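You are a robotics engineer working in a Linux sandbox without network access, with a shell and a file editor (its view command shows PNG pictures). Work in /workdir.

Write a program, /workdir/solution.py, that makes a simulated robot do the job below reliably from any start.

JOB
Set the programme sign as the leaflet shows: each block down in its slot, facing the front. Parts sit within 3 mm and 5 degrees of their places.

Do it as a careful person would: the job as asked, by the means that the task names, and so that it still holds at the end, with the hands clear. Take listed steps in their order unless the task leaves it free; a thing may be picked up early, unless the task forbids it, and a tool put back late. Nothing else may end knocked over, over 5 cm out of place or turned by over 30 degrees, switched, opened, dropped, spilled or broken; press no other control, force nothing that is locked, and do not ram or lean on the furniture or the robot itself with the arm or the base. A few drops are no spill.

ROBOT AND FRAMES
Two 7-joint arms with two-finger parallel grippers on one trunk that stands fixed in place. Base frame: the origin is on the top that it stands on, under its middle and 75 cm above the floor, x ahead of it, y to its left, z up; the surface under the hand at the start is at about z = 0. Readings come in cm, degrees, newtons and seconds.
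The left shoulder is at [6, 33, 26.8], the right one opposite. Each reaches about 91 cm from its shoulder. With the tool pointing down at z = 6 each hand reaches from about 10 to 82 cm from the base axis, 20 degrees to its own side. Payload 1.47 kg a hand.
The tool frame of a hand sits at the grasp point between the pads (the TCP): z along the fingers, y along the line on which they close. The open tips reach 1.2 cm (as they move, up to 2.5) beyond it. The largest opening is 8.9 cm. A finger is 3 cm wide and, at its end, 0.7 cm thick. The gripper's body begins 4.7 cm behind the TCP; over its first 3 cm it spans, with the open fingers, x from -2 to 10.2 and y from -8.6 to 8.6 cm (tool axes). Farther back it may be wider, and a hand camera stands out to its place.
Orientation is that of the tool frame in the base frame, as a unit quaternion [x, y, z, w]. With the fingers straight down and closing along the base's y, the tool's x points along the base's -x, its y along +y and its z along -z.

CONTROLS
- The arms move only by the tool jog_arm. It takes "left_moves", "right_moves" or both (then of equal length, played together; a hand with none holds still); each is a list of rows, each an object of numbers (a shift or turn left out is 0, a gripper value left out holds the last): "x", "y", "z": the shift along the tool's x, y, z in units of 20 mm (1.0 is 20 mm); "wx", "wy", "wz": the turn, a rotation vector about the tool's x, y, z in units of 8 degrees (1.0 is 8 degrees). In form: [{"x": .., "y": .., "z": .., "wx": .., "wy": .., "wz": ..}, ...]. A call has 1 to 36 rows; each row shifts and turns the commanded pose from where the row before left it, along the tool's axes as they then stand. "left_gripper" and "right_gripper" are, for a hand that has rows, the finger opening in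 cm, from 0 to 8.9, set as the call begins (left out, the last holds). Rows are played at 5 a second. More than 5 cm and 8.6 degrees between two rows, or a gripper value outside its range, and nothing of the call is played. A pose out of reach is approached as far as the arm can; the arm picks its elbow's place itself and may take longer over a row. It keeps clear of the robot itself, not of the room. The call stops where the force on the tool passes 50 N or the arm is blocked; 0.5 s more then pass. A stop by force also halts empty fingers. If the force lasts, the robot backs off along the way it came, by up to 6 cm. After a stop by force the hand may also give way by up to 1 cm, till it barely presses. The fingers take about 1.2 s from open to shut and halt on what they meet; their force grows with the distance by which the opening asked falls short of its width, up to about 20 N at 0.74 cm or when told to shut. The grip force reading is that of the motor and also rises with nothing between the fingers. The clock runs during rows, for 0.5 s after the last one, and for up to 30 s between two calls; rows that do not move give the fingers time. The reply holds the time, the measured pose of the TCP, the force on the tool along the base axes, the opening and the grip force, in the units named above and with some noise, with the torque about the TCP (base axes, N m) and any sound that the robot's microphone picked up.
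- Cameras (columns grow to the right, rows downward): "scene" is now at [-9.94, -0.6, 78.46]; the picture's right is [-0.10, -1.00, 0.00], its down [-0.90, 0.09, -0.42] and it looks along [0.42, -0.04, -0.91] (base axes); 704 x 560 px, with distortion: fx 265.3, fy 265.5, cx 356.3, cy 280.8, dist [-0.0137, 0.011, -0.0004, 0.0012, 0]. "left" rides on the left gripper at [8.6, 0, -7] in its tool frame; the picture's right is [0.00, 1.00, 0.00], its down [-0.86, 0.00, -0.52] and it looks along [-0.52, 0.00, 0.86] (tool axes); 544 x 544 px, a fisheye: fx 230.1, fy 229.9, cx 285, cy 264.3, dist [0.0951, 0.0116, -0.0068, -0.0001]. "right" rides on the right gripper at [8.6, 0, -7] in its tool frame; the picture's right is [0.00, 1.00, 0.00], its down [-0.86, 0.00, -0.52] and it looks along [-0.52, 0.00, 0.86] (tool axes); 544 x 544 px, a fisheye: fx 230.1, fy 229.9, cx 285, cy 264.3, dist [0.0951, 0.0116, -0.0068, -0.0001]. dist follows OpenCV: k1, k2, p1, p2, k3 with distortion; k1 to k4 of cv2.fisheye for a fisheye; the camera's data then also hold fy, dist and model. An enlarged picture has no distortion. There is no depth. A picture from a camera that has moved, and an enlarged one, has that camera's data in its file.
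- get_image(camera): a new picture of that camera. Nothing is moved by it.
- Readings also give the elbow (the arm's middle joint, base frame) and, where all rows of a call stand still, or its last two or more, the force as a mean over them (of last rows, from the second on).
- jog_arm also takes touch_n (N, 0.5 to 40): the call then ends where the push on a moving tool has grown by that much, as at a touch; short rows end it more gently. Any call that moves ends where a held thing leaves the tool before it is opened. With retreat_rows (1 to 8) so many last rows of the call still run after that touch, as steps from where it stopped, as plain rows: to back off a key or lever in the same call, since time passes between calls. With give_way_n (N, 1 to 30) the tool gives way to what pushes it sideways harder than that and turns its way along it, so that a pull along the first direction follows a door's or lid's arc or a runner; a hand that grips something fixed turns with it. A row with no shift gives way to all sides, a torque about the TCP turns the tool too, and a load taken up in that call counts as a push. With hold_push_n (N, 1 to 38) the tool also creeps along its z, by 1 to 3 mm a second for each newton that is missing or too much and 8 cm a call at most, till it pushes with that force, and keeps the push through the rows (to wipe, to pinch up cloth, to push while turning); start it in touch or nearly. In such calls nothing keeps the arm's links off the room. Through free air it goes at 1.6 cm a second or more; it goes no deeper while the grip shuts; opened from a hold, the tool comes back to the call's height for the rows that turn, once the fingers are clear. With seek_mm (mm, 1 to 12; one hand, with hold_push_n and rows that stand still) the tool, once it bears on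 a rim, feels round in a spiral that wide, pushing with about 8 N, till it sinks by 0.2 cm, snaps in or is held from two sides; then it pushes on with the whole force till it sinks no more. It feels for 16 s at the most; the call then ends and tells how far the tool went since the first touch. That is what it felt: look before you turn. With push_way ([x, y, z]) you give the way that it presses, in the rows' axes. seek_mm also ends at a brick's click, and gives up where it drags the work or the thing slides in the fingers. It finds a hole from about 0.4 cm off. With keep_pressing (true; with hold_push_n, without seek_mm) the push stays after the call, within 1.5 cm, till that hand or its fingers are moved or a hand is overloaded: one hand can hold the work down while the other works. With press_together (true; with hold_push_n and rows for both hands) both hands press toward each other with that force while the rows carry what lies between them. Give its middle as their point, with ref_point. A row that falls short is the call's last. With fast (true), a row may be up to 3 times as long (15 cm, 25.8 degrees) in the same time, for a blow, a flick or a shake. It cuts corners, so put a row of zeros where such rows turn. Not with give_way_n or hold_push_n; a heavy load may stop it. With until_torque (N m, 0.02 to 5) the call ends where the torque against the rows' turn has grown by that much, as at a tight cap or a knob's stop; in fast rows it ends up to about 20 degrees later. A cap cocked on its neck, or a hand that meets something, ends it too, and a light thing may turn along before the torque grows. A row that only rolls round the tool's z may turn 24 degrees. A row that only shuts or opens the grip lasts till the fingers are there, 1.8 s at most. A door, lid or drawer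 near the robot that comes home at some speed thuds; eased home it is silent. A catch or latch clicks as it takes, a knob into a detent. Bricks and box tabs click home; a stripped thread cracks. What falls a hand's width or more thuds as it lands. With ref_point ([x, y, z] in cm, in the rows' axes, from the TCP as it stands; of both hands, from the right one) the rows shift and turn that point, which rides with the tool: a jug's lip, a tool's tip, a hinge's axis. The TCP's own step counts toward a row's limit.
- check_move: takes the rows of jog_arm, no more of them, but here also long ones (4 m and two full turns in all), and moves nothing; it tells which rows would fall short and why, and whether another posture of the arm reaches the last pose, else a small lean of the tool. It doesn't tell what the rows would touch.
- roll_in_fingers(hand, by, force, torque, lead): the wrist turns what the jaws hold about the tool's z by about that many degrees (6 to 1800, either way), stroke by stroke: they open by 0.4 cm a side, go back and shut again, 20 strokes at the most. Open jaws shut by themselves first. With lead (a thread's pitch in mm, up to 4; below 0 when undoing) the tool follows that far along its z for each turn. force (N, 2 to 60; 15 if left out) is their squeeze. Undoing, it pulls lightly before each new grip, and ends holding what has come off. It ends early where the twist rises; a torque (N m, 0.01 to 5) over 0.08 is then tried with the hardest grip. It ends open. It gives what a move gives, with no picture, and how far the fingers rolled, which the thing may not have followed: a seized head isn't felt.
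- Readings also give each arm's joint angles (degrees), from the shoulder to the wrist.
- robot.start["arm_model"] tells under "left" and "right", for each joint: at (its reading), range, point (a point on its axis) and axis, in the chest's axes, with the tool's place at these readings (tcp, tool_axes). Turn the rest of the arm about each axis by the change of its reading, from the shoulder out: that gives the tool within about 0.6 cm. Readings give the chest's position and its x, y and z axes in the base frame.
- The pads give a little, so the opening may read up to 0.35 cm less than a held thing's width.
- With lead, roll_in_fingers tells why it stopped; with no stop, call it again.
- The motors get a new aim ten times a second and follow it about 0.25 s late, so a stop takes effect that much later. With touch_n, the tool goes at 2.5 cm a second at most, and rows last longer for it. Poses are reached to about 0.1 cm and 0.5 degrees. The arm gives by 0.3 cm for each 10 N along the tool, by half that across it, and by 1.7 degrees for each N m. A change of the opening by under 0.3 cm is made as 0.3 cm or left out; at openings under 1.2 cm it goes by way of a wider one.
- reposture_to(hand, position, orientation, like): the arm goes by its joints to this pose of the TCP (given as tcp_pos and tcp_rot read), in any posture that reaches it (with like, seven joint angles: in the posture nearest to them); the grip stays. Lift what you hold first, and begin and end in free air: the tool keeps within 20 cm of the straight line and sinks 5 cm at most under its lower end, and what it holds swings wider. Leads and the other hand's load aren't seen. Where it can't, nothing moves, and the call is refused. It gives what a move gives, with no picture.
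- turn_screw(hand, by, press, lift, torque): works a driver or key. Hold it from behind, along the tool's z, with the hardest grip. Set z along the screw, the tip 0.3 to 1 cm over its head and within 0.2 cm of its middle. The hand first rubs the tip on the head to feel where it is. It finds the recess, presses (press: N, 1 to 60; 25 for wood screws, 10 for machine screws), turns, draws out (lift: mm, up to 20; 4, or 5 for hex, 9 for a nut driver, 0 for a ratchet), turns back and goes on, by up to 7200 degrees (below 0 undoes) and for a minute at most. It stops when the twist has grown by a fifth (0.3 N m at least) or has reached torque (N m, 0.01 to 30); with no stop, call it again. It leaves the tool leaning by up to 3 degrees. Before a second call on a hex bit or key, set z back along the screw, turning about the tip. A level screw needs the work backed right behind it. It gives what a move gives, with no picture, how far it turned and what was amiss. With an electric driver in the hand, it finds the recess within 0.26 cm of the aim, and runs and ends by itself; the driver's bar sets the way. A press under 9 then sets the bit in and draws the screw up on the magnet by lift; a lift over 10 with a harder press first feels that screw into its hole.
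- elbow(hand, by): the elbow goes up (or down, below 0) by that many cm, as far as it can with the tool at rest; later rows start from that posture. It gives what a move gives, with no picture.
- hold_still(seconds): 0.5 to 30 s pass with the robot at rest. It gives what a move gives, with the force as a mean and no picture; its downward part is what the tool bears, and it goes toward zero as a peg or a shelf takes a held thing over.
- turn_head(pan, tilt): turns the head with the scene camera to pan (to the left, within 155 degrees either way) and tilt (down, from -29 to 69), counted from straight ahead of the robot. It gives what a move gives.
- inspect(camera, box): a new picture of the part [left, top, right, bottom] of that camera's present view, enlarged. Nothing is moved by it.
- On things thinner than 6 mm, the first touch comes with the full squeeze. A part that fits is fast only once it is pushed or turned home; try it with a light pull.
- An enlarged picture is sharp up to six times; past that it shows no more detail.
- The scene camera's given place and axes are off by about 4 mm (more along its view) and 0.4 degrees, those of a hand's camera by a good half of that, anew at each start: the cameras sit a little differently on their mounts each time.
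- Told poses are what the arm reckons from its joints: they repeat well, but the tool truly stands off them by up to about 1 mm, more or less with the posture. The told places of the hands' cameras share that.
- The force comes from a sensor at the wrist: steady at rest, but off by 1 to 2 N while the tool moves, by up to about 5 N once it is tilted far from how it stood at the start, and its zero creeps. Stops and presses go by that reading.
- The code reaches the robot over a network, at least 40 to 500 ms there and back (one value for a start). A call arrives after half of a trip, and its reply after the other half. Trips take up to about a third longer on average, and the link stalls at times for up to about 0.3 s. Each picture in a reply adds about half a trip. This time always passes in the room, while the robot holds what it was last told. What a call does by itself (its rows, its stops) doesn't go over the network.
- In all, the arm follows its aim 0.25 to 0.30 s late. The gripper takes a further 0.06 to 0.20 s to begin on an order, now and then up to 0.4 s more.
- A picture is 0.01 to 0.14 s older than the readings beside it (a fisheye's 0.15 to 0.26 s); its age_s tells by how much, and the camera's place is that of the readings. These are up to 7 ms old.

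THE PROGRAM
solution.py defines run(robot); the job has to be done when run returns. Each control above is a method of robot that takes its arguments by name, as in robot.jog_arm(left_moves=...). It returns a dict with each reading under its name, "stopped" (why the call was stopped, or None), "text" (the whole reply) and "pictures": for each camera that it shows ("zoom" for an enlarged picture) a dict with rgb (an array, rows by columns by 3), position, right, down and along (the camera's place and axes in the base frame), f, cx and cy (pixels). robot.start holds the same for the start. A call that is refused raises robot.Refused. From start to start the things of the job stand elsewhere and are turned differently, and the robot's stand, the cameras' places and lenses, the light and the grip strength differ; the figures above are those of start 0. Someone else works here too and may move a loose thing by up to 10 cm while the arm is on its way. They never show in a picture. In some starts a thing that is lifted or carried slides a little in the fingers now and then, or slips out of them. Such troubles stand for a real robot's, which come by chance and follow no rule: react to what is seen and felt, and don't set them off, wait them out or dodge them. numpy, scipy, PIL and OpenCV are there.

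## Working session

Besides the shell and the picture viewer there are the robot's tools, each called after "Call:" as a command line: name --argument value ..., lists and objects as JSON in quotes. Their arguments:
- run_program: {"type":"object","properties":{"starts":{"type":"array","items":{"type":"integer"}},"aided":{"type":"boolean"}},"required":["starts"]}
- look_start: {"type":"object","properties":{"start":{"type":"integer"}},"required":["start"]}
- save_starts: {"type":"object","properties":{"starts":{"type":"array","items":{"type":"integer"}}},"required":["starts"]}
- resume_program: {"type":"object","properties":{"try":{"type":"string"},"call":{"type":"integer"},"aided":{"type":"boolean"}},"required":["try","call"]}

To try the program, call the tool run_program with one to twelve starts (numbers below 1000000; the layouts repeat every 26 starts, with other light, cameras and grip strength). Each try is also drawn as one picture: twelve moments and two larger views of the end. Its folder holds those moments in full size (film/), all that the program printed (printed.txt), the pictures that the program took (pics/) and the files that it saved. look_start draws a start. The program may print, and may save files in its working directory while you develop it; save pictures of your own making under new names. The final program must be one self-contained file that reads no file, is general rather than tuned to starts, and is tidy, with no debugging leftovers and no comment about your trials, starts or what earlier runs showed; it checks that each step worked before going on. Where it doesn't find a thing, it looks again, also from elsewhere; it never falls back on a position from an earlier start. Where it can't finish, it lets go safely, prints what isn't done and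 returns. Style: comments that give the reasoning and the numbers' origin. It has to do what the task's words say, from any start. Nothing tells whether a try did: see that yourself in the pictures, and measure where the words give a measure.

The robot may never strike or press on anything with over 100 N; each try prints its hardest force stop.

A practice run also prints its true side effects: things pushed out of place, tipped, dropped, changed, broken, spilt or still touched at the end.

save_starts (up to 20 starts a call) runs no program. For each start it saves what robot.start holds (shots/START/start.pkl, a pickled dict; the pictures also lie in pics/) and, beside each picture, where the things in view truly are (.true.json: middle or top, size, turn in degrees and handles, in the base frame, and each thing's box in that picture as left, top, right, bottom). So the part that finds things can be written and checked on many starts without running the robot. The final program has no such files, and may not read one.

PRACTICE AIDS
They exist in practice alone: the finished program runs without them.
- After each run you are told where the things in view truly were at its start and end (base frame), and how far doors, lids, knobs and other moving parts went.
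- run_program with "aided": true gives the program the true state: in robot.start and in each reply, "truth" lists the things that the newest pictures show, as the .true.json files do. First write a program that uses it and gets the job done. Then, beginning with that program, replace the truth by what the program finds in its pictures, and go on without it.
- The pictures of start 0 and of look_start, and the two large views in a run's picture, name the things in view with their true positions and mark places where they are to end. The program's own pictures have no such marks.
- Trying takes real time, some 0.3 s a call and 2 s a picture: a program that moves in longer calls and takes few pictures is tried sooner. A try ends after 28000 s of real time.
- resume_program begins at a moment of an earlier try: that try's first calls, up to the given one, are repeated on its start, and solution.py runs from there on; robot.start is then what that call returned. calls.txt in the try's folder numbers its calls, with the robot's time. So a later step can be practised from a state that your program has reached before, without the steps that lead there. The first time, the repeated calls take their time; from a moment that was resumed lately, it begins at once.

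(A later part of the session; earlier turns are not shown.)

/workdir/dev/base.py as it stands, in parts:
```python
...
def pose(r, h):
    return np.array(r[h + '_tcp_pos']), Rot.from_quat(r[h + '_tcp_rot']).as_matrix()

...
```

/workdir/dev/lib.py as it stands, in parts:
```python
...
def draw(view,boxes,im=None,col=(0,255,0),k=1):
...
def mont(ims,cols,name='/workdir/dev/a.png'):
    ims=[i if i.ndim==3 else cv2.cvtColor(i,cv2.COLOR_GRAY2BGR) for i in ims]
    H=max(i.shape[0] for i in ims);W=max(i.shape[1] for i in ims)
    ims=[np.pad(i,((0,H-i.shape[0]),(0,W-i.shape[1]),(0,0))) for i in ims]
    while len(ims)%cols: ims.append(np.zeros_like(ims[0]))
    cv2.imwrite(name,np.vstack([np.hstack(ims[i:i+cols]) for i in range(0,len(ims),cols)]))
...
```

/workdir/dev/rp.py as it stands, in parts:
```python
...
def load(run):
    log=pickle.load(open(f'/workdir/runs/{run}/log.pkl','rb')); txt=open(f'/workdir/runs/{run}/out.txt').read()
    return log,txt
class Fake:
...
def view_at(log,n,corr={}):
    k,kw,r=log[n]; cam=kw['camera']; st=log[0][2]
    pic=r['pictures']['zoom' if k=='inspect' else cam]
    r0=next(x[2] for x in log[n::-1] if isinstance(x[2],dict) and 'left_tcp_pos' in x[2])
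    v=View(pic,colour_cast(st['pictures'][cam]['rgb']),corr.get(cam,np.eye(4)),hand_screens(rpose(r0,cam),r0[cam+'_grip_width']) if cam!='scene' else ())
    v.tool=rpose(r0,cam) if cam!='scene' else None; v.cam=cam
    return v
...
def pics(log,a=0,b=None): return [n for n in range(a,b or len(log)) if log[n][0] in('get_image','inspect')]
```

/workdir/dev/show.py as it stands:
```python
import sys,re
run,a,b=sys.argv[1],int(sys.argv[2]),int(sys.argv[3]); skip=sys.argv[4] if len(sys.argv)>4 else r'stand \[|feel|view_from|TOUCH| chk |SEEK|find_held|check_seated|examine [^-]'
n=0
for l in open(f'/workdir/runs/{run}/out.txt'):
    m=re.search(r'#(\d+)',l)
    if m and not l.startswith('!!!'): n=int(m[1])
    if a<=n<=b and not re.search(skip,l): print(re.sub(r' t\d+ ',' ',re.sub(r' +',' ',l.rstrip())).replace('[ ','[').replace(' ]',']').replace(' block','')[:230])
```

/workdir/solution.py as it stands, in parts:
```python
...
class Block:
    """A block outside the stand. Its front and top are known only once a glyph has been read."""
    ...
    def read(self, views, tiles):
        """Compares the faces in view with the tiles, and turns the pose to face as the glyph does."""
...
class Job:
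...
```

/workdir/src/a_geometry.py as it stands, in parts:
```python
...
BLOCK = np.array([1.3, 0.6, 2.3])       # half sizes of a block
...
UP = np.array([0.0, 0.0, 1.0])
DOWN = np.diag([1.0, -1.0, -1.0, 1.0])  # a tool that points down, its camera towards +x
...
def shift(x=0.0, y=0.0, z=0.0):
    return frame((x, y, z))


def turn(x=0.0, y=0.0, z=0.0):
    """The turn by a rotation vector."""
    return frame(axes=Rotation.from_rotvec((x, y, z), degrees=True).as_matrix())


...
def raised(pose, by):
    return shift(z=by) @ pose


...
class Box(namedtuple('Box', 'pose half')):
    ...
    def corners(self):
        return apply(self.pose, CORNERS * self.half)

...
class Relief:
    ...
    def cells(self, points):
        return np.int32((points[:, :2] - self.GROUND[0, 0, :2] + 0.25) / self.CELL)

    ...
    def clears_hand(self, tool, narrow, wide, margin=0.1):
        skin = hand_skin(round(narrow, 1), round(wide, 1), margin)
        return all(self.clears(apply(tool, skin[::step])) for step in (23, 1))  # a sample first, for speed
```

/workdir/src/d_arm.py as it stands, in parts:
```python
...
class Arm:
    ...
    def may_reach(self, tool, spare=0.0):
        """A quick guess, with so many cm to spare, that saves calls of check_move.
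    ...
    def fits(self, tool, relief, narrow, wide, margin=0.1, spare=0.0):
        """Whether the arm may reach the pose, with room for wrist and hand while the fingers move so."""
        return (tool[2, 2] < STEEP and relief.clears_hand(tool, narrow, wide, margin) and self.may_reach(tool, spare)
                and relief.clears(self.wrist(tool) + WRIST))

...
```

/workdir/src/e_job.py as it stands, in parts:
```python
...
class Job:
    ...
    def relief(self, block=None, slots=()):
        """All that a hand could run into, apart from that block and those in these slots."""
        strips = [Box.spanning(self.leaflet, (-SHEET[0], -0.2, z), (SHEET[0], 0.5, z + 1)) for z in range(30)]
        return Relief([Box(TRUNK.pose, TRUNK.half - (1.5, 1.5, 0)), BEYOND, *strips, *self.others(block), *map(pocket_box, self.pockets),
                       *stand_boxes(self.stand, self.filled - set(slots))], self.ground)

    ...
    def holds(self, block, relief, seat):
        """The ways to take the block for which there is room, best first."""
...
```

```bash
cd /workdir; for s in 4 7 13 16 22; do echo == $s; python3 dev/brief.py 018_start$s; done; cat dev/rp.py; cat dev/lib.py
```

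```text
== 4

88 DROP | 119 ex _ up(20.4,7.0,5.1)101 q.96 | 130 ex 9 up(27.6,-45.5,3.2)-91 q1 | 135 _ lw1.2>up(9.5,-14.5,2.3)45 | 
141 DROP | 161 ex E FU(10.2,-2.5,0.6)-9 q.91 | 165 E rw2.6>up(11.5,16.0,2.3)-104 | 169 !the fingers did not close on the bloc | 189 ex E FU(11.2,7.4,0.6)-9 q.83 | 201 ex 9 up(27.6,-45.5,3.2)-92 q1 | 206 E lw2.6>FU(11.0,-12.5,0.6)58 | 222 E lw2.6>up(11.0,-12.0,2.3)-62 | 
228 DROP | 249 ex E FU(13.2,4.0,0.7)-140 q.80 | 253 E lw2.6>FU(12.0,-12.0,0.6)68 | 
259 DROP | 280 ex E FU(13.1,4.2,0.6)-140 q.77 | 284 E lw2.6>FU(12.0,-16.5,0.6)-174 | 312 E rw2.6>up(10.0,-15.0,2.3)174 | 327 E lw1.2>SLOT
== 7
70 T lw1.2>up(9.5,16.5,2.3)-164 | 74 !the fingers did not get down to the b | 96 T lw1.2>up(34.5,9.0,2.3)-86 | 112 T rw1.2>SLOT | 
213 DROP | 233 ex _ FD(34.1,-24.1,1.8)-131~23 q.91 | 239 _ rw2.6>up(40.5,-17.0,2.3)172 | 262 ex 1 up(40.5,-16.9,2.3)172 q1 | 266 1 rw1.2>SLOT | 
418 DROP | 459 ex ? up(17.9,39.8,3.2)-91~6 q.77 | 474 ex K up(17.6,45.7,3.2)-92 q1 | 
484 DROP | 505 ex ? up(18.0,39.8,3.2)-92~6 q.78 | 520 ex K up(17.5,45.7,3.2)-91 q1 | 
554 DROP
== 13

86 DROP | 107 ex E side(16.5,-5.7,4.1)-88 q1 | 114 E lw1.2>up(9.5,-12.0,2.3)13 | 131 E rw1.2>SLOT | 
140 DROP | 158 ex _ FD(10.6,-5.6,0.6)-92 q.78 | 247 _ lw2.6>DOWN(10.0,-14.0,2.3)-76 | 274 _ rw2.6>DOWN(10.0,15.5,2.3)-105 | 
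280 DROP | 306 ex _ FD(10.3,17.6,0.6)27 q.90 | 311 _ rw2.6>FD(34.0,4.5,0.6)-92 | 
317 DROP | 336 ex _ FD(19.4,14.9,1.5)1 q1 | 340 _ lw4.6>FD(9.5,-16.0,0.6)77 | 357 _ lw2.6>up(9.0,-16.5,2.3)102 | 380 ex E up(8.9,-16.5,2.3)101 q.90 | 395 E rw1.2>SLOT | 431 A lw2.6>up(9.0,-16.5,2.3)-55 | 447 A lw1.2>SLOT | 754 ex : up(17.0,-42.0,3.3)-89 q1
== 16
63 ex 1 up(33.4,-21.4,3.3)-99 q.97 | 139 1 rw1.2>SLOT | 
291 DROP | 320 !the left hand did not get through (No | 365 ex _ up(33.0,-6.9,7.9)163 q.93 | 400 ex ? up(29.8,26.6,3.2)96 q1 | 411 ex ? up(28.6,-26.7,3.2)95 q.98 | 428 ex ? up(22.1,28.8,3.2)96 q1 | 
438 DROP | 458 ex _ FD(25.4,-3.3,7.4)-7 q1 | 462 _ rw2.6>DOWN(10.5,16.5,2.3)103 | 
468 DROP | 498 ex _ FD(15.6,9.8,2.1)-83~37 q.99 | 502 _ lw2.6>up(34.5,10.0,2.3)70 | 524 ex L DOWN(34.4,9.9,2.3)-110 q.92 | 528 L lw1.2>side(10.0,-15.0,1.3)4 | 545 L rw1.2>up(29.5,10.5,2.3)-28 | 
551 DROP | 581 ex _ side(22.6,0.9,4.2)-14 q1 | 581 NOPLAN _ | 610 ex _ side(24.1,0.8,4.2)165 q1 | 610 NOPLAN _ | 639 ex _ side(22.9,0.8,4.2)164 q1 | 639 NOPLAN _ | 663 ex ? side(24.0,0.6,4.1)164 q1 | 663 NOPLAN ? | 692 ex _ side(23.1,0.7,4.2)164 q1 | 692 NOPLAN _ | 721 ex _ side(23.6,0.7,4.1)165 q1 | 721 NOPLAN _ | 745 ex _ FD(18.2,3.3,4.8)-16 q.91 ERR1.0 | 745 NOPLAN _ | 749 _ lw1.2>up(38.5,7.5,2.3)68 | 760 NOPLAN _ | 764 _ lw1.2>up(16.5,-13.0,2.3)-172 | 775 NOPLAN _ | 779 _ lw1.2>up(30.0,10.5,2.3)68 | 794 _ lw2.6>FD(9.0,-15.5,0.6)-164 | 798 !the fingers did not get down to the b | 816 ex 1 up(30.0,10.4,2.3)67 q.95 | 826 ex 0 up(38.3,7.3,2.3)67 q.80 | 846 ex _ side(18.0,2.6,4.1)164 q1 | 858 ex A up(33.0,-6.8,7.9)160 q1 | 868 ex 1 up(16.5,-13.1,2.4)-174 q1 | 868 NOPLAN _ | 898 ex ? side(16.4,3.2,4.1)-16 q.89 | 902 ? lw4.6>side(9.5,-13.0,1.3)172 | 918 ? rw1.2>DOWN(11.5,16.5,2.3)-18 | 942 ex L DOWN(11.3,16.6,2.3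)161 q.87 | 946 L lw1.2>side(9.5,16.0,1.3)-171 | 962 L lw1.2>up(11.0,17.0,2.3)154 | 977 1 lw1.2>SLOT | 1002 1 rw1.2>SLOT | 1026 0 lw1.2>SLOT | 1051 L rw1.2>SLOT
== 22

57 DROP | 78 ex _ FD(12.6,17.4,0.7)11 q.78 | 78 NOPLAN _ | 114 ex _ FD(10.7,17.4,0.6)10 q.88 | 119 _ rw2.6>FD(33.0,7.0,0.6)102 | 136 _ lw2.6>up(33.0,4.5,2.3)16 | 
142 DROP | 163 ex _ FD(36.8,12.3,0.6)-89 q.81 | 167 _ lw4.6>FD(9.5,-15.0,0.6)34 | 187 _ rw2.6>up(33.0,3.0,2.3)16 | 210 ex T up(32.9,3.2,2.3)16 q.90 | 214 T lw1.2>SLOT | 
220 DROP | 241 ex T FU(29.8,5.2,0.6)-167 q.97 | 245 T lw2.6>FU(31.0,13.5,0.6)-69 | 261 T lw2.6>up(33.5,-1.0,2.3)-159 | 
267 DROP | 288 ex T FU(34.1,1.6,0.7)-22 q.94 | 292 T lw2.6>FU(32.5,12.0,0.6)-92 | 309 T lw2.6>up(34.5,-6.0,2.3)-170 | 326 T rw1.2>SLOT | 451 : rw1.2>up(31.0,10.5,2.3)44 | 468 : lw1.2>SLOT | 579 A rw1.2>up(31.5,12.0,2.3)-85 | 595 A lw1.2>SLOT | 652 K lw1.2>up(9.5,-13.5,2.3)-94 | 667 K lw1.2>SLOT
from lib import *
import re
def load(run):
    log=pickle.load(open(f'/workdir/runs/{run}/log.pkl','rb')); txt=open(f'/workdir/runs/{run}/out.txt').read()
    return log,txt
class Fake:
    def __init__(s,log): s.start=log[0][2]
def view_at(log,n,corr={}):
    k,kw,r=log[n]; cam=kw['camera']; st=log[0][2]
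    pic=r['pictures']['zoom' if k=='inspect' else cam]
    r0=next(x[2] for x in log[n::-1] if isinstance(x[2],dict) and 'left_tcp_pos' in x[2])
    v=View(pic,colour_cast(st['pictures'][cam]['rgb']),corr.get(cam,np.eye(4)),hand_screens(rpose(r0,cam),r0[cam+'_grip_width']) if cam!='scene' else ())
    v.tool=rpose(r0,cam) if cam!='scene' else None; v.cam=cam
    return v
def corrs(txt):
    c={}
    for h,a,b in re.findall(r'calibrate -> (\w+) \[(.*?)\] \[(.*?)\]',txt):
        c[h]=frame(np.array(a.split(),float),Rotation.from_euler('ZYX',np.array(b.split(),float),degrees=True).as_matrix())
    return c
def pics(log,a=0,b=None): return [n for n in range(a,b or len(log)) if log[n][0] in('get_image','inspect')]
import sys,glob,pickle,time
src=''.join(open(f).read() for f in sorted(glob.glob('/workdir/src/[a-y]_*.py')))
exec(compile(src,'solution','exec'))
np.set_printoptions(precision=2,suppress=True,linewidth=170)
def tpose(t): return shift(*t['centre'])@turn(z=t['yaw'])
def rpose(r,h): return frame(r[h+'_tcp_pos'],Rotation.from_quat(r[h+'_tcp_rot']).as_matrix())
def load11(s):
    log=pickle.load(open(f'/workdir/runs/011_start{s}/log.pkl','rb'))
    st=log[0][1]; cast={k:colour_cast(p['rgb']) for k,p in st['pictures'].items()}
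    out=[]; r0=st; cam='scene'
    for t,r in log[1:]:
        if 'left_tcp_pos' in r: r0=r
        for k,p in r['pictures'].items():
            if k!='zoom': cam=k
            sc=hand_screens(rpose(r0,cam),r0[cam+"_grip_width"]) if cam!='scene' else ()
            v=View(p,cast[cam],screens=sc); v.cam=cam; v.zoom=k=='zoom'; v.r=r0; v.cast=cast[cam]
            out.append(v)
    truth=[r['truth'] for t,r in log if r.get('truth')][0]
    return out,truth
def draw(view,boxes,im=None,col=(0,255,0),k=1):
    if im is None: im=cv2.resize(np.clip(view.rgb[:,:,::-1]*1.3,0,255).astype(np.uint8),None,fx=k,fy=k,interpolation=cv2.INTER_CUBIC)
    for b in boxes:
        c=b.corners()
        for i in range(8):
            for j in (1,2,4):
                if not i&j:
                    P=c[i]+np.linspace(0,1,9)[:,None]*(c[i|j]-c[i]); u,v,ok=view.pixels(P)
                    if ok.sum()>1: cv2.polylines(im,[np.int32(((np.c_[u,v][ok]+.5)*k-.5)*16)],False,col,1,cv2.LINE_AA,4)
    return im
def mont(ims,cols,name='/workdir/dev/a.png'):
    ims=[i if i.ndim==3 else cv2.cvtColor(i,cv2.COLOR_GRAY2BGR) for i in ims]
    H=max(i.shape[0] for i in ims);W=max(i.shape[1] for i in ims)
    ims=[np.pad(i,((0,H-i.shape[0]),(0,W-i.shape[1]),(0,0))) for i in ims]
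    while len(ims)%cols: ims.append(np.zeros_like(ims[0]))
    cv2.imwrite(name,np.vstack([np.hstack(ims[i:i+cols]) for i in range(0,len(ims),cols)]))
S11=(3,7,15,16,18,23,35,46)
NAMES={(0,c):ch for c,ch in enumerate('TEA  11:00') if ch!=' '}; NAMES.update({(1,c):ch for c,ch in enumerate('TALKS 9:30') if ch!=' '})
def nm(b): return ''.join(sorted({NAMES[s] for s in b.slots})) or ('?' if b.marked else '_')
```

```bash
cd /workdir; python3 dev/show.py 018_start17 600 646 'feel|stand' | cut -c1-200; echo;  python3 dev/show.py 018_start7 60 100 'stand' | cut -c1-220; echo; python3 dev/show.py 018_start16 310 322 | cut -c1-200
```

```text
#605 pick -> 9@[27.54 12.64 0.59] [-26.8 0. -90.1]F q0.86 w2.60 | true number nine [27.5, 12.7, 0.6] yaw -27.0 tilt 90
 #606 chk left: row 9, 10, 11, 12, 13 (row 9: the arm would meet the robot's body; short by 1.1 cm and 23.0 degrees; AP)
 #609 jog TOUCH [15.78, 10.46, 3.55] [-0.1, 0.4, 1.4] 2.6 {}
#611 set_down -> [18. 10.5 2.3] [-90.6 0. 0.]
#616 view_from -> [18. 45. 6.] az 90 ('left', '[13.08 50.94 17.02] [55. -0.1 -179.9]')
#623 view_from -> [18. -45. 6.] az -90 ('right', '[22.82 -50.95 17.] [-124.8 0.1 179.6]')
#624 view_from -> [34. 0. 6.] az 0 None
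 #628 chk left: row 2 (row 2: the arm would meet the robot's body; short by 4.4 cm and 0.0 degrees; AP)
#631 view_from -> [16. 16. 6.] az 90 ('left', '[20.95 22. 17.04] [124.7 0.3 179.7]')
#632 examine _@[5.42 3.86 1.3] [-111. 90. 122.1]F q0.30
#636 view_from -> [5.42 3.86 1.3] az 37 ('left', '[7.32 11.42 12.28] [1.9 -0.1 179.9]')
#637 view_from -> [5.42 3.86 1.3] az 217 None
#641 view_from -> [5.42 3.86 1.3] az 127 ('left', '[5.72 11.65 12.3] [161.9 0.1 -179.9]')
#642 examine -> S@[5.5 3.33 0.69] [46.8 0.9 -88.7]F q0.93 | true letter s [5.5, 3.4, 0.6] yaw 47.0 tilt 90
#642 plan -> (1, 4) S@[5.5 3.33 0.69] [46.8 0.9 -88.7]F q0.93 None
#642 drag -> False S@[5.5 3.33 0.69] [46.8 0.9 -88.7]F q0.93
#646 plan -> (1, 6) 9@[18. 10.5 2.3] [-90.6 0. 0.]F q0.86 ('left', 'w1.2', '[0. 0. 2.2] [180. 0. 0.]', 'SLOT', 'tilt 0')

 #61 chk right: row 1, 2 (row 1: the arm would meet the robot's body; short by 1.4 cm and 2.0 degrees; no clear posture reaches the last pose from here; it does with the
 #62 chk right: row 1, 2 (row 1: the arm would meet the robot's body; short by 2.5 cm and 1.0 degrees; no clear posture reaches the last pose from here; it does with the
 #64 chk right: row 1, 2 (row 1: the arm would meet the robot's body; short by 2.2 cm and 1.0 degrees; no clear posture reaches the last pose from here; it does with the
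 #68 chk left: row 11, 12, 13, 14, 15, 16, 17, 18 (row 11: joint 2, 4 at its end; short by 2.5 cm and 5.0 degrees; AP)
#70 plan -> (0, 0) T@[17.75 33.92 3.2] [-90.4 -0.1 0.1]P q0.85 ('left', 'w1.2', '[-1.76 0. 2.53] [-0. -44.9 0.]', '[9.5 16.5 2.3] [-164. 0. 0.]', 'tilt 45')
#74 feel -> err [0.22 0.01 -0.26]
!!! SURPRISE the fingers did not get down to the
#81 survey -> [20.83 9.42 0.] [-89.7 0. 0.] filled 0 spots 952: L : T T 0 S ? E _@[18.16 39.49 3.2] [57. 0. -0.]P q0.67 : 9 1 0 A 1 0 3 A ?
 #83 chk right: row 1, 2 (row 1: the arm would meet the robot's body; short by 3.0 cm and 2.0 degrees; no clear posture reaches the last pose from here; it does with the
 #86 chk left: row 1, 2 (row 1: the arm would meet the robot's body; short by 1.2 cm and 3.0 degrees; no clear posture reaches the last pose from here; it does with the
 #89 chk right: row 1, 2 (row 1: the arm would meet the robot's body; short by 1.1 cm and 1.0 degrees; no clear posture reaches the last pose from here; it does with the
 #90 chk right: row 1, 2 (row 1: the arm would meet the robot's body; short by 2.4 cm and 1.0 degrees; no clear posture reaches the last pose from here; it does with the
 #92 chk right: row 1, 2 (row 1: the arm would meet the robot's body; short by 2.2 cm and 1.0 degrees; no clear posture reaches the last pose from here; it does with the
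#96 plan -> (0, 0) T@[17.76 33.91 3.2] [-89.9 -0.1 0.1]P q0.85 ('left', 'w1.2', '[-1.76 -0. 2.83] [180. 44.9 0.]', '[34.5 9. 2.3] [-85.5 0. 0.]', 'tilt 45')
#100 feel -> err [0.04 0.02 0.03]

#310 pick -> A@[21.57 -30.75 3.2] [-80.8 -0. -0.1]P q0.85 w1.19 | true letter a [21.7, -30.8, 3.2] yaw -81.0 tilt 0
!!! SURPRISE the left hand did not get through (None)
```

```bash
cd /workdir/dev; cat > q5.py <<'E'
from rp import *
run=sys.argv[1]; log,txt=load(run); a,b=int(sys.argv[2]),int(sys.argv[3]); P=pics(log,a,b); print([(n,log[n][1].get('camera'),log[n][0][0]) for n in P])
if len(sys.argv)>4:
    mont([cv2.resize(draw(view_at(log,int(n)),[]),None,fx=.9,fy=.9) for n in sys.argv[4:]],2)
E
python3 q5.py 018_start23 88 165
```

```text
[(95, 'scene', 'g'), (96, 'scene', 'i'), (97, 'scene', 'i'), (98, 'scene', 'i'), (103, 'left', 'i'), (108, 'left', 'i'), (113, 'left', 'i'), (118, 'left', 'i'), (123, 'left', 'g'), (129, 'right', 'g'), (135, 'left', 'g'), (141, 'right', 'g'), (147, 'left', 'g'), (153, 'right', 'g'), (159, 'left', 'i'), (164, 'left', 'i')]
```

```bash
cd /workdir/dev; python3 q5.py 018_start23 88 89 97 123 135 103; cd ..; python3 dev/show.py 018_start23 85 100 | cut -c1-300; grep -n '' runs/018_start16/calls.txt | sed -n '318,322p' | cut -c1-200; python3 - <<'E'
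import pickle
log=pickle.load(open('/workdir/runs/018_start16/log.pkl','rb'))
for n in range(311,321):
    k,kw,r=log[n]; print(n,k,len(kw.get('left_moves',[])),r.get('left_tcp_pos'),r.get('left_joint angles'),r['text'][:200] if k!='jog_arm' or n==320 else '')
log=pickle.load(open('/workdir/runs/018_start7/log.pkl','rb'))
for n in range(71,75):
    k,kw,r=log[n]; print(n,k,len(kw.get('left_moves',[])),r.get('left_tcp_pos'),r.get('left_joint angles'),r['text'][:300] if n==74 else '')
E
```

```text
[]
#88 pick -> E@[28.37 28.5 3.2] [-90.6 -0. 0.1]P q1.00 w1.20 | true letter e [28.3, 28.5, 3.2] yaw -90.0 tilt 0
 DROP left the tool row 6/23 [29.88 21.87 12.5] in stand frame [4.64 26.59 12.5]
!!! SURPRISE practice drop
#98 survey -> [22.99 -4.23 0.] [-4.9 0. 0.] filled 1 spots 1870: _@[22.69 31.26 1.5] [50.5 0. 90.]F q0.49 L : 0 S T ? 1 3 : A 1 A ? 0 9 0
318:318 484.9 s jog_arm
319:319 485.9 s jog_arm
320:320 504.0 s jog_arm
321:321 506.0 s jog_arm
322:322 507.2 s jog_arm
311 check_move 15 None None every row is in reach
312 jog_arm 26 [32.56, -8.54, 15.89] [40.7, 9.4, 17.5, 117.7, -3.8, 53.6, -137.2] 
313 get_image 0 None None taken
314 inspect 0 None None 2.87 times; it has an f, cx and cy of its own
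315 check_move 2 None None every row is in reach
316 jog_arm 3 [32.88, -6.8, 15.87] [39.1, 7.0, 17.1, 120.9, -2.0, 52.6, -140.1] 
317 jog_arm 10 [33.08, -6.74, 11.63] [39.2, 11.0, 16.9, 123.6, -4.4, 45.9, -138.5] 
318 jog_arm 3 [32.94, -6.83, 11.77] [39.3, 10.9, 17.1, 123.5, -4.3, 46.1, -138.8] 
319 jog_arm 5 [32.96, -6.8, 11.44] [39.2, 11.2, 17.1, 123.8, -4.6, 45.6, -138.6] 
320 jog_arm 3 [32.83, -6.8, 10.48] [38.7, 11.6, 18.0, 125.5, -6.7, 42.6, -135.7] t: 504.0
left_tcp_pos: [32.83, -6.8, 10.48]
left_tcp_rot: [0.148, 0.989, -0.001, 0.013]
left_wrist_force: [15.5, 1.0, 3.7]
left_mean force: [0.45, 1.34, 6.78]
left_moment: [-0.01, -0.55, -0.09]
left_g
71 jog_arm 9 [17.71, 35.69, 11.36] [-18.3, -41.9, -46.7, 170.9, -0.7, 77.4, -136.9] 
72 inspect 0 None None 
73 jog_arm 3 [17.77, 35.82, 8.92] [-16.7, -36.6, -50.8, 172.4, -0.9, 70.7, -140.3] 
74 jog_arm 8 [17.68, 35.86, 6.07] [-11.6, -28.7, -55.8, 173.4, 0.7, 62.6, -145.3] t: 110.5
left_tcp_pos: [17.68, 35.86, 6.07]
left_tcp_rot: [0.658, -0.65, 0.271, 0.267]
left_wrist_force: [-0.2, 0.1, 0.3]
left_moment: [-0.01, -0.01, 0.03]
left_grip_width: 2.76
left_grasp_force: 0.1
left_joint angles: [-11.6, -28.7, -55.8, 173.4, 0.7, 62.6, -145.3]
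left_elbow: [-6.06, 34.99, 53.9]
```

View /workdir/dev/a.png

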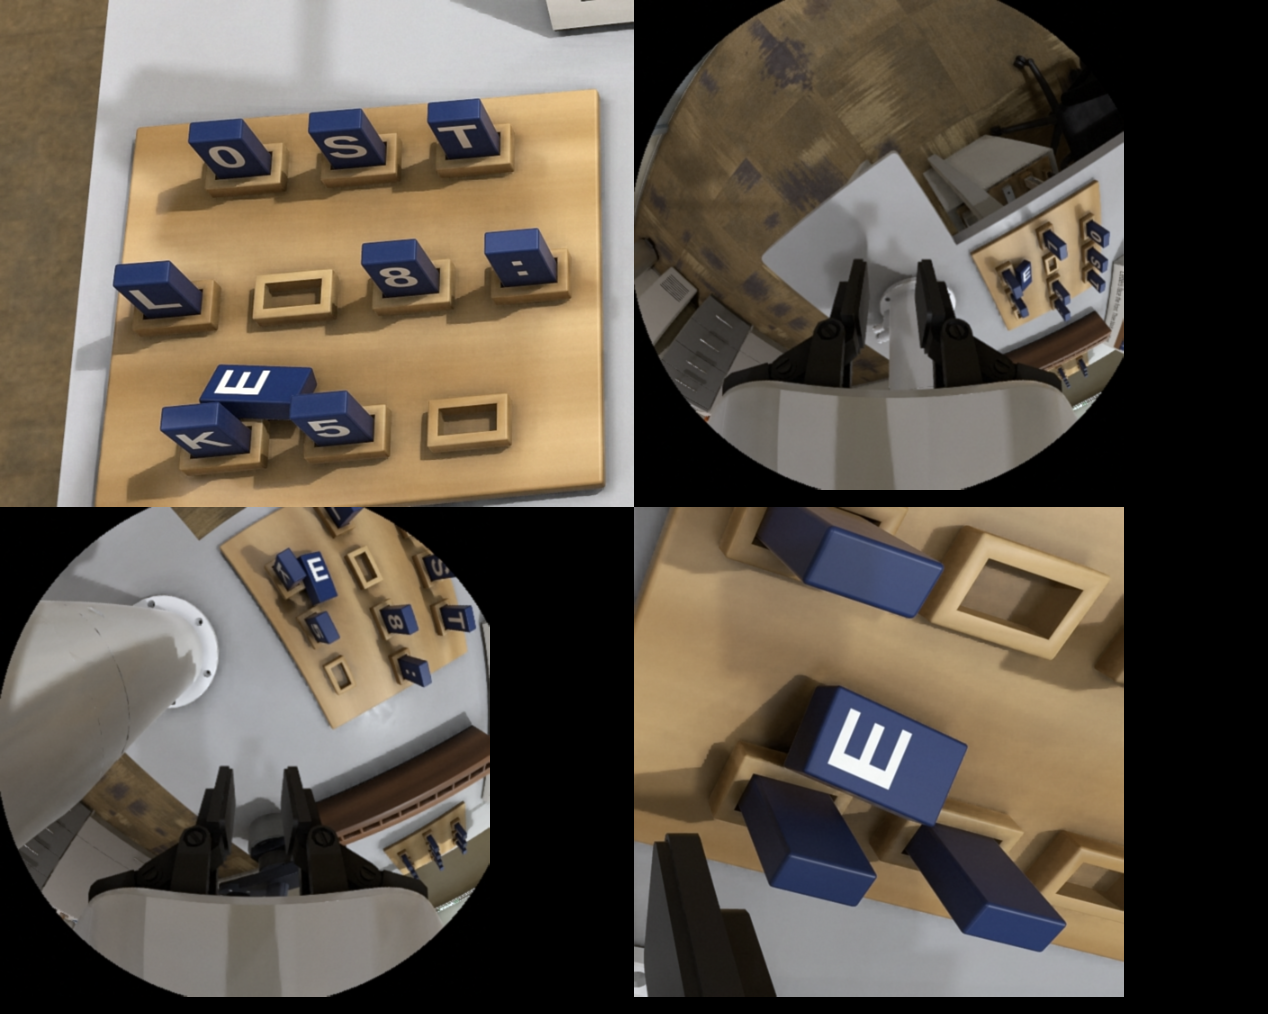

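```bash
cd /workdir; cp solution.py runs/018.py; sed -n '/#310 /,/survey/p' runs/018_start16/out.txt | cut -c1-260 | head -20; cat > dev/replay.py <<'E'
# python3 replay.py RUN N [N..]: replays a logged try with the program it ran with; saves the job's state at these calls
import sys,pickle,os,numpy as np
run=sys.argv[1]; stops=sorted(map(int,sys.argv[2:])); log=pickle.load(open(f'/workdir/runs/{run}/log.pkl','rb'))
os.makedirs('/tmp/rp'+run,exist_ok=True); os.chdir('/tmp/rp'+run)
G={}; exec(compile(open('/workdir/runs/%s.py'%run[:3]).read(),'sol','exec'),G)
class Done(BaseException): pass
class R:
    class Refused(Exception): pass
    start=log[0][2]; n=0
    def __getattr__(s,k):
        def f(**kw):
            if s.n==stops[0]:
                j=G['_J'][0]; d={a:b for a,b in vars(j).items() if a not in('robot','arms','blocks','failed')}
                d['blocks']=[vars(b) for b in j.blocks]; d['arms']=[{a:b for a,b in vars(x).items() if a not in('robot','camera')} for x in j.arms]
                pickle.dump(d,open(f'/workdir/runs/{run}/state{stops.pop(0)}.pkl','wb'))
                if not stops: os._exit(0)
            s.n+=1; assert log[s.n][0]==k,(s.n,k,log[s.n][0])
            if isinstance(log[s.n][2],str): raise s.Refused(log[s.n][2])
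            return log[s.n][2]
        return f
G['run'](R())
E
cat >> dev/rp.py <<'E'
def job_at(run,n):
    log,txt=load(run); r=Fake(log); r.Refused=KeyError; j=Job(r); d=pickle.load(open(f'/workdir/runs/{run}/state{n}.pkl','rb'))
    for a,x in zip(j.arms,d.pop('arms')): vars(a).update(x)
    B=d.pop('blocks'); vars(j).update(d); j.blocks=[]
    for x in B: b=Block(np.eye(4),0,0); vars(b).update(x); j.blocks.append(b)
    return j,log
E
export OMP_NUM_THREADS=1; (time python3 dev/replay.py 018_start17 642) 2>&1 | tail -4 & (python3 dev/replay.py 018_start23 94 1323 2>&1 | tail -3); wait
```

```text
#310 t473 pick -> A@[ 21.57 -30.75   3.2 ] [-80.8  -0.   -0.1]P q0.85 w1.19 | true letter a block [21.7, -30.8, 3.2] yaw -81.0 tilt 0
   stand [23.77 -0.51 -0.03] [162.5   0.1  -0.1] q1.00
#314 t479 find_held d [0. 0. 0.] [-0.  0. -0.] | true letter a block [32.6, -8.5, 13.3] yaw 163.0 tilt 0 est [32.57 -8.53 13.7 ]
#317 t484 feel -> err [-0.1   0.08  0.05]
   #319 jog  TOUCH [32.96, -6.8, 11.44] [0.7, 0.3, -1.0] 1.19 {}
#319 t486 feel -> err [-0.   -0.02 -1.66]
   #320 jog SEEK None [32.83, -6.8, 10.48] [15.5, 1.0, 3.7] 1.19 {'the left tool went since the f': [-0.13, 0.02, 0.02]}
!!! SURPRISE the left hand did not get through (None)
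   stand [23.78 -0.61 -0.06] [162.4   0.1  -0.1] q0.94
#328 t513 survey -> [23.77 -0.51  0.  ] [162.5   0.    0. ] filled 9 spots 1833: L K S ? ? : 9 3 0 ?

real	0m50.792s
user	0m50.152s
sys	0m0.359s
```

```bash
cd /workdir; python3 - <<'E'
import pickle
log=pickle.load(open('/workdir/runs/018_start16/log.pkl','rb'))
for n in range(319,324):
    k,kw,r=log[n]; print(n,k,{a:b for a,b in kw.items() if 'moves' not in a},r.get('left_tcp_pos'),r.get('left_tcp_rot'),r.get('left_wrist_force'),r.get('left_grip_width'),r['text'].split('head pan')[-1][:400].replace('\n',' '))
print(log[322][1])
E
cd dev; export OMP_NUM_THREADS=1; cat > q6.py <<'E'
from rp import *
j,log=job_at('018_start17',642); b=[b for b in j.blocks if not b.pocketed and b.pose[0,3]<7][0]
rel=j.relief(b); print(b.pose[:3,3], len(list(j.holds(b,rel,j.stand))))
im=cv2.applyColorMap(np.uint8(np.clip(np.sqrt(rel.top/25),0,1)*255),cv2.COLORMAP_TURBO)
cv2.polylines(im,[cv2.convexHull(rel.cells(Box(b.pose,BLOCK).corners())[:,::-1])],True,(255,255,255))
cv2.imwrite('a.png',im[100:720,200:1200][::-1,::-1])
centre=b.pose[:3,3]; top=centre+UP*.6
for lean in (0,25,50):
  for arm in j.arms:
    T=[shift(*top) @ turn(z=yaw) @ DOWN @ turn(y=lean) @ shift(1.5 * (lean > 0), 0, -2.5) for yaw in range(0,360,15)]
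    print(lean,arm.name,sum(rel.clears_hand(raised(t,.2),0,0) for t in T),sum(arm.may_reach(t) for t in T),sum(arm.fits(raised(t,.2),rel,0,0) for t in T))
E
python3 q6.py
```

```text
319 jog_arm {'touch_n': 4.0} [32.96, -6.8, 11.44] [0.155, 0.988, 0.0, 0.0] [0.7, 0.3, -1.0] 1.19 , tilt: [2.1, 66.3] stopped in row 2 (left hand): the force on the tool changed by as much as was asked; the commanded pose now lies on the row's line, as far along as the tool got
320 jog_arm {'hold_push_n': 8, 'seek_mm': 4, 'push_way': [-0.0, -0.0, 0.9999999999999999]} [32.83, -6.8, 10.48] [0.148, 0.989, -0.001, 0.013] [15.5, 1.0, 3.7] 1.19 , tilt: [2.1, 66.3]
321 jog_arm {'left_gripper': 2.2} [32.85, -6.79, 10.49] [0.148, 0.989, -0.001, 0.014] [-0.1, 0.5, -0.4] 2.2 , tilt: [2.1, 66.3]
322 jog_arm {} [31.89, -6.87, 13.98] [0.152, 0.988, 0.0, 0.0] [-0.2, 0.3, -0.7] 2.2 , tilt: [2.1, 66.3]
323 jog_arm {} [23.44, 6.25, 23.97] [0.152, 0.988, -0.001, 0.001] [0.0, 0.0, -0.3] 2.2 , tilt: [2.1, 66.3]
{'left_moves': [{'x': -0.05596357608611058, 'y': 0.004331038509450158, 'z': -1.9992121748971723, 'wx': 5.521794941842583e-18, 'wy': -1.2944468689852265e-18, 'wz': 1.2514464864567958e-16}, {'x': 0}, {'x': 0}]}
[5.5  3.33 0.69] 12
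0 left 0 23 0
0 right 0 23 0
25 left 0 20 0
25 right 0 23 0
50 left 0 18 0
50 right 0 23 0
```

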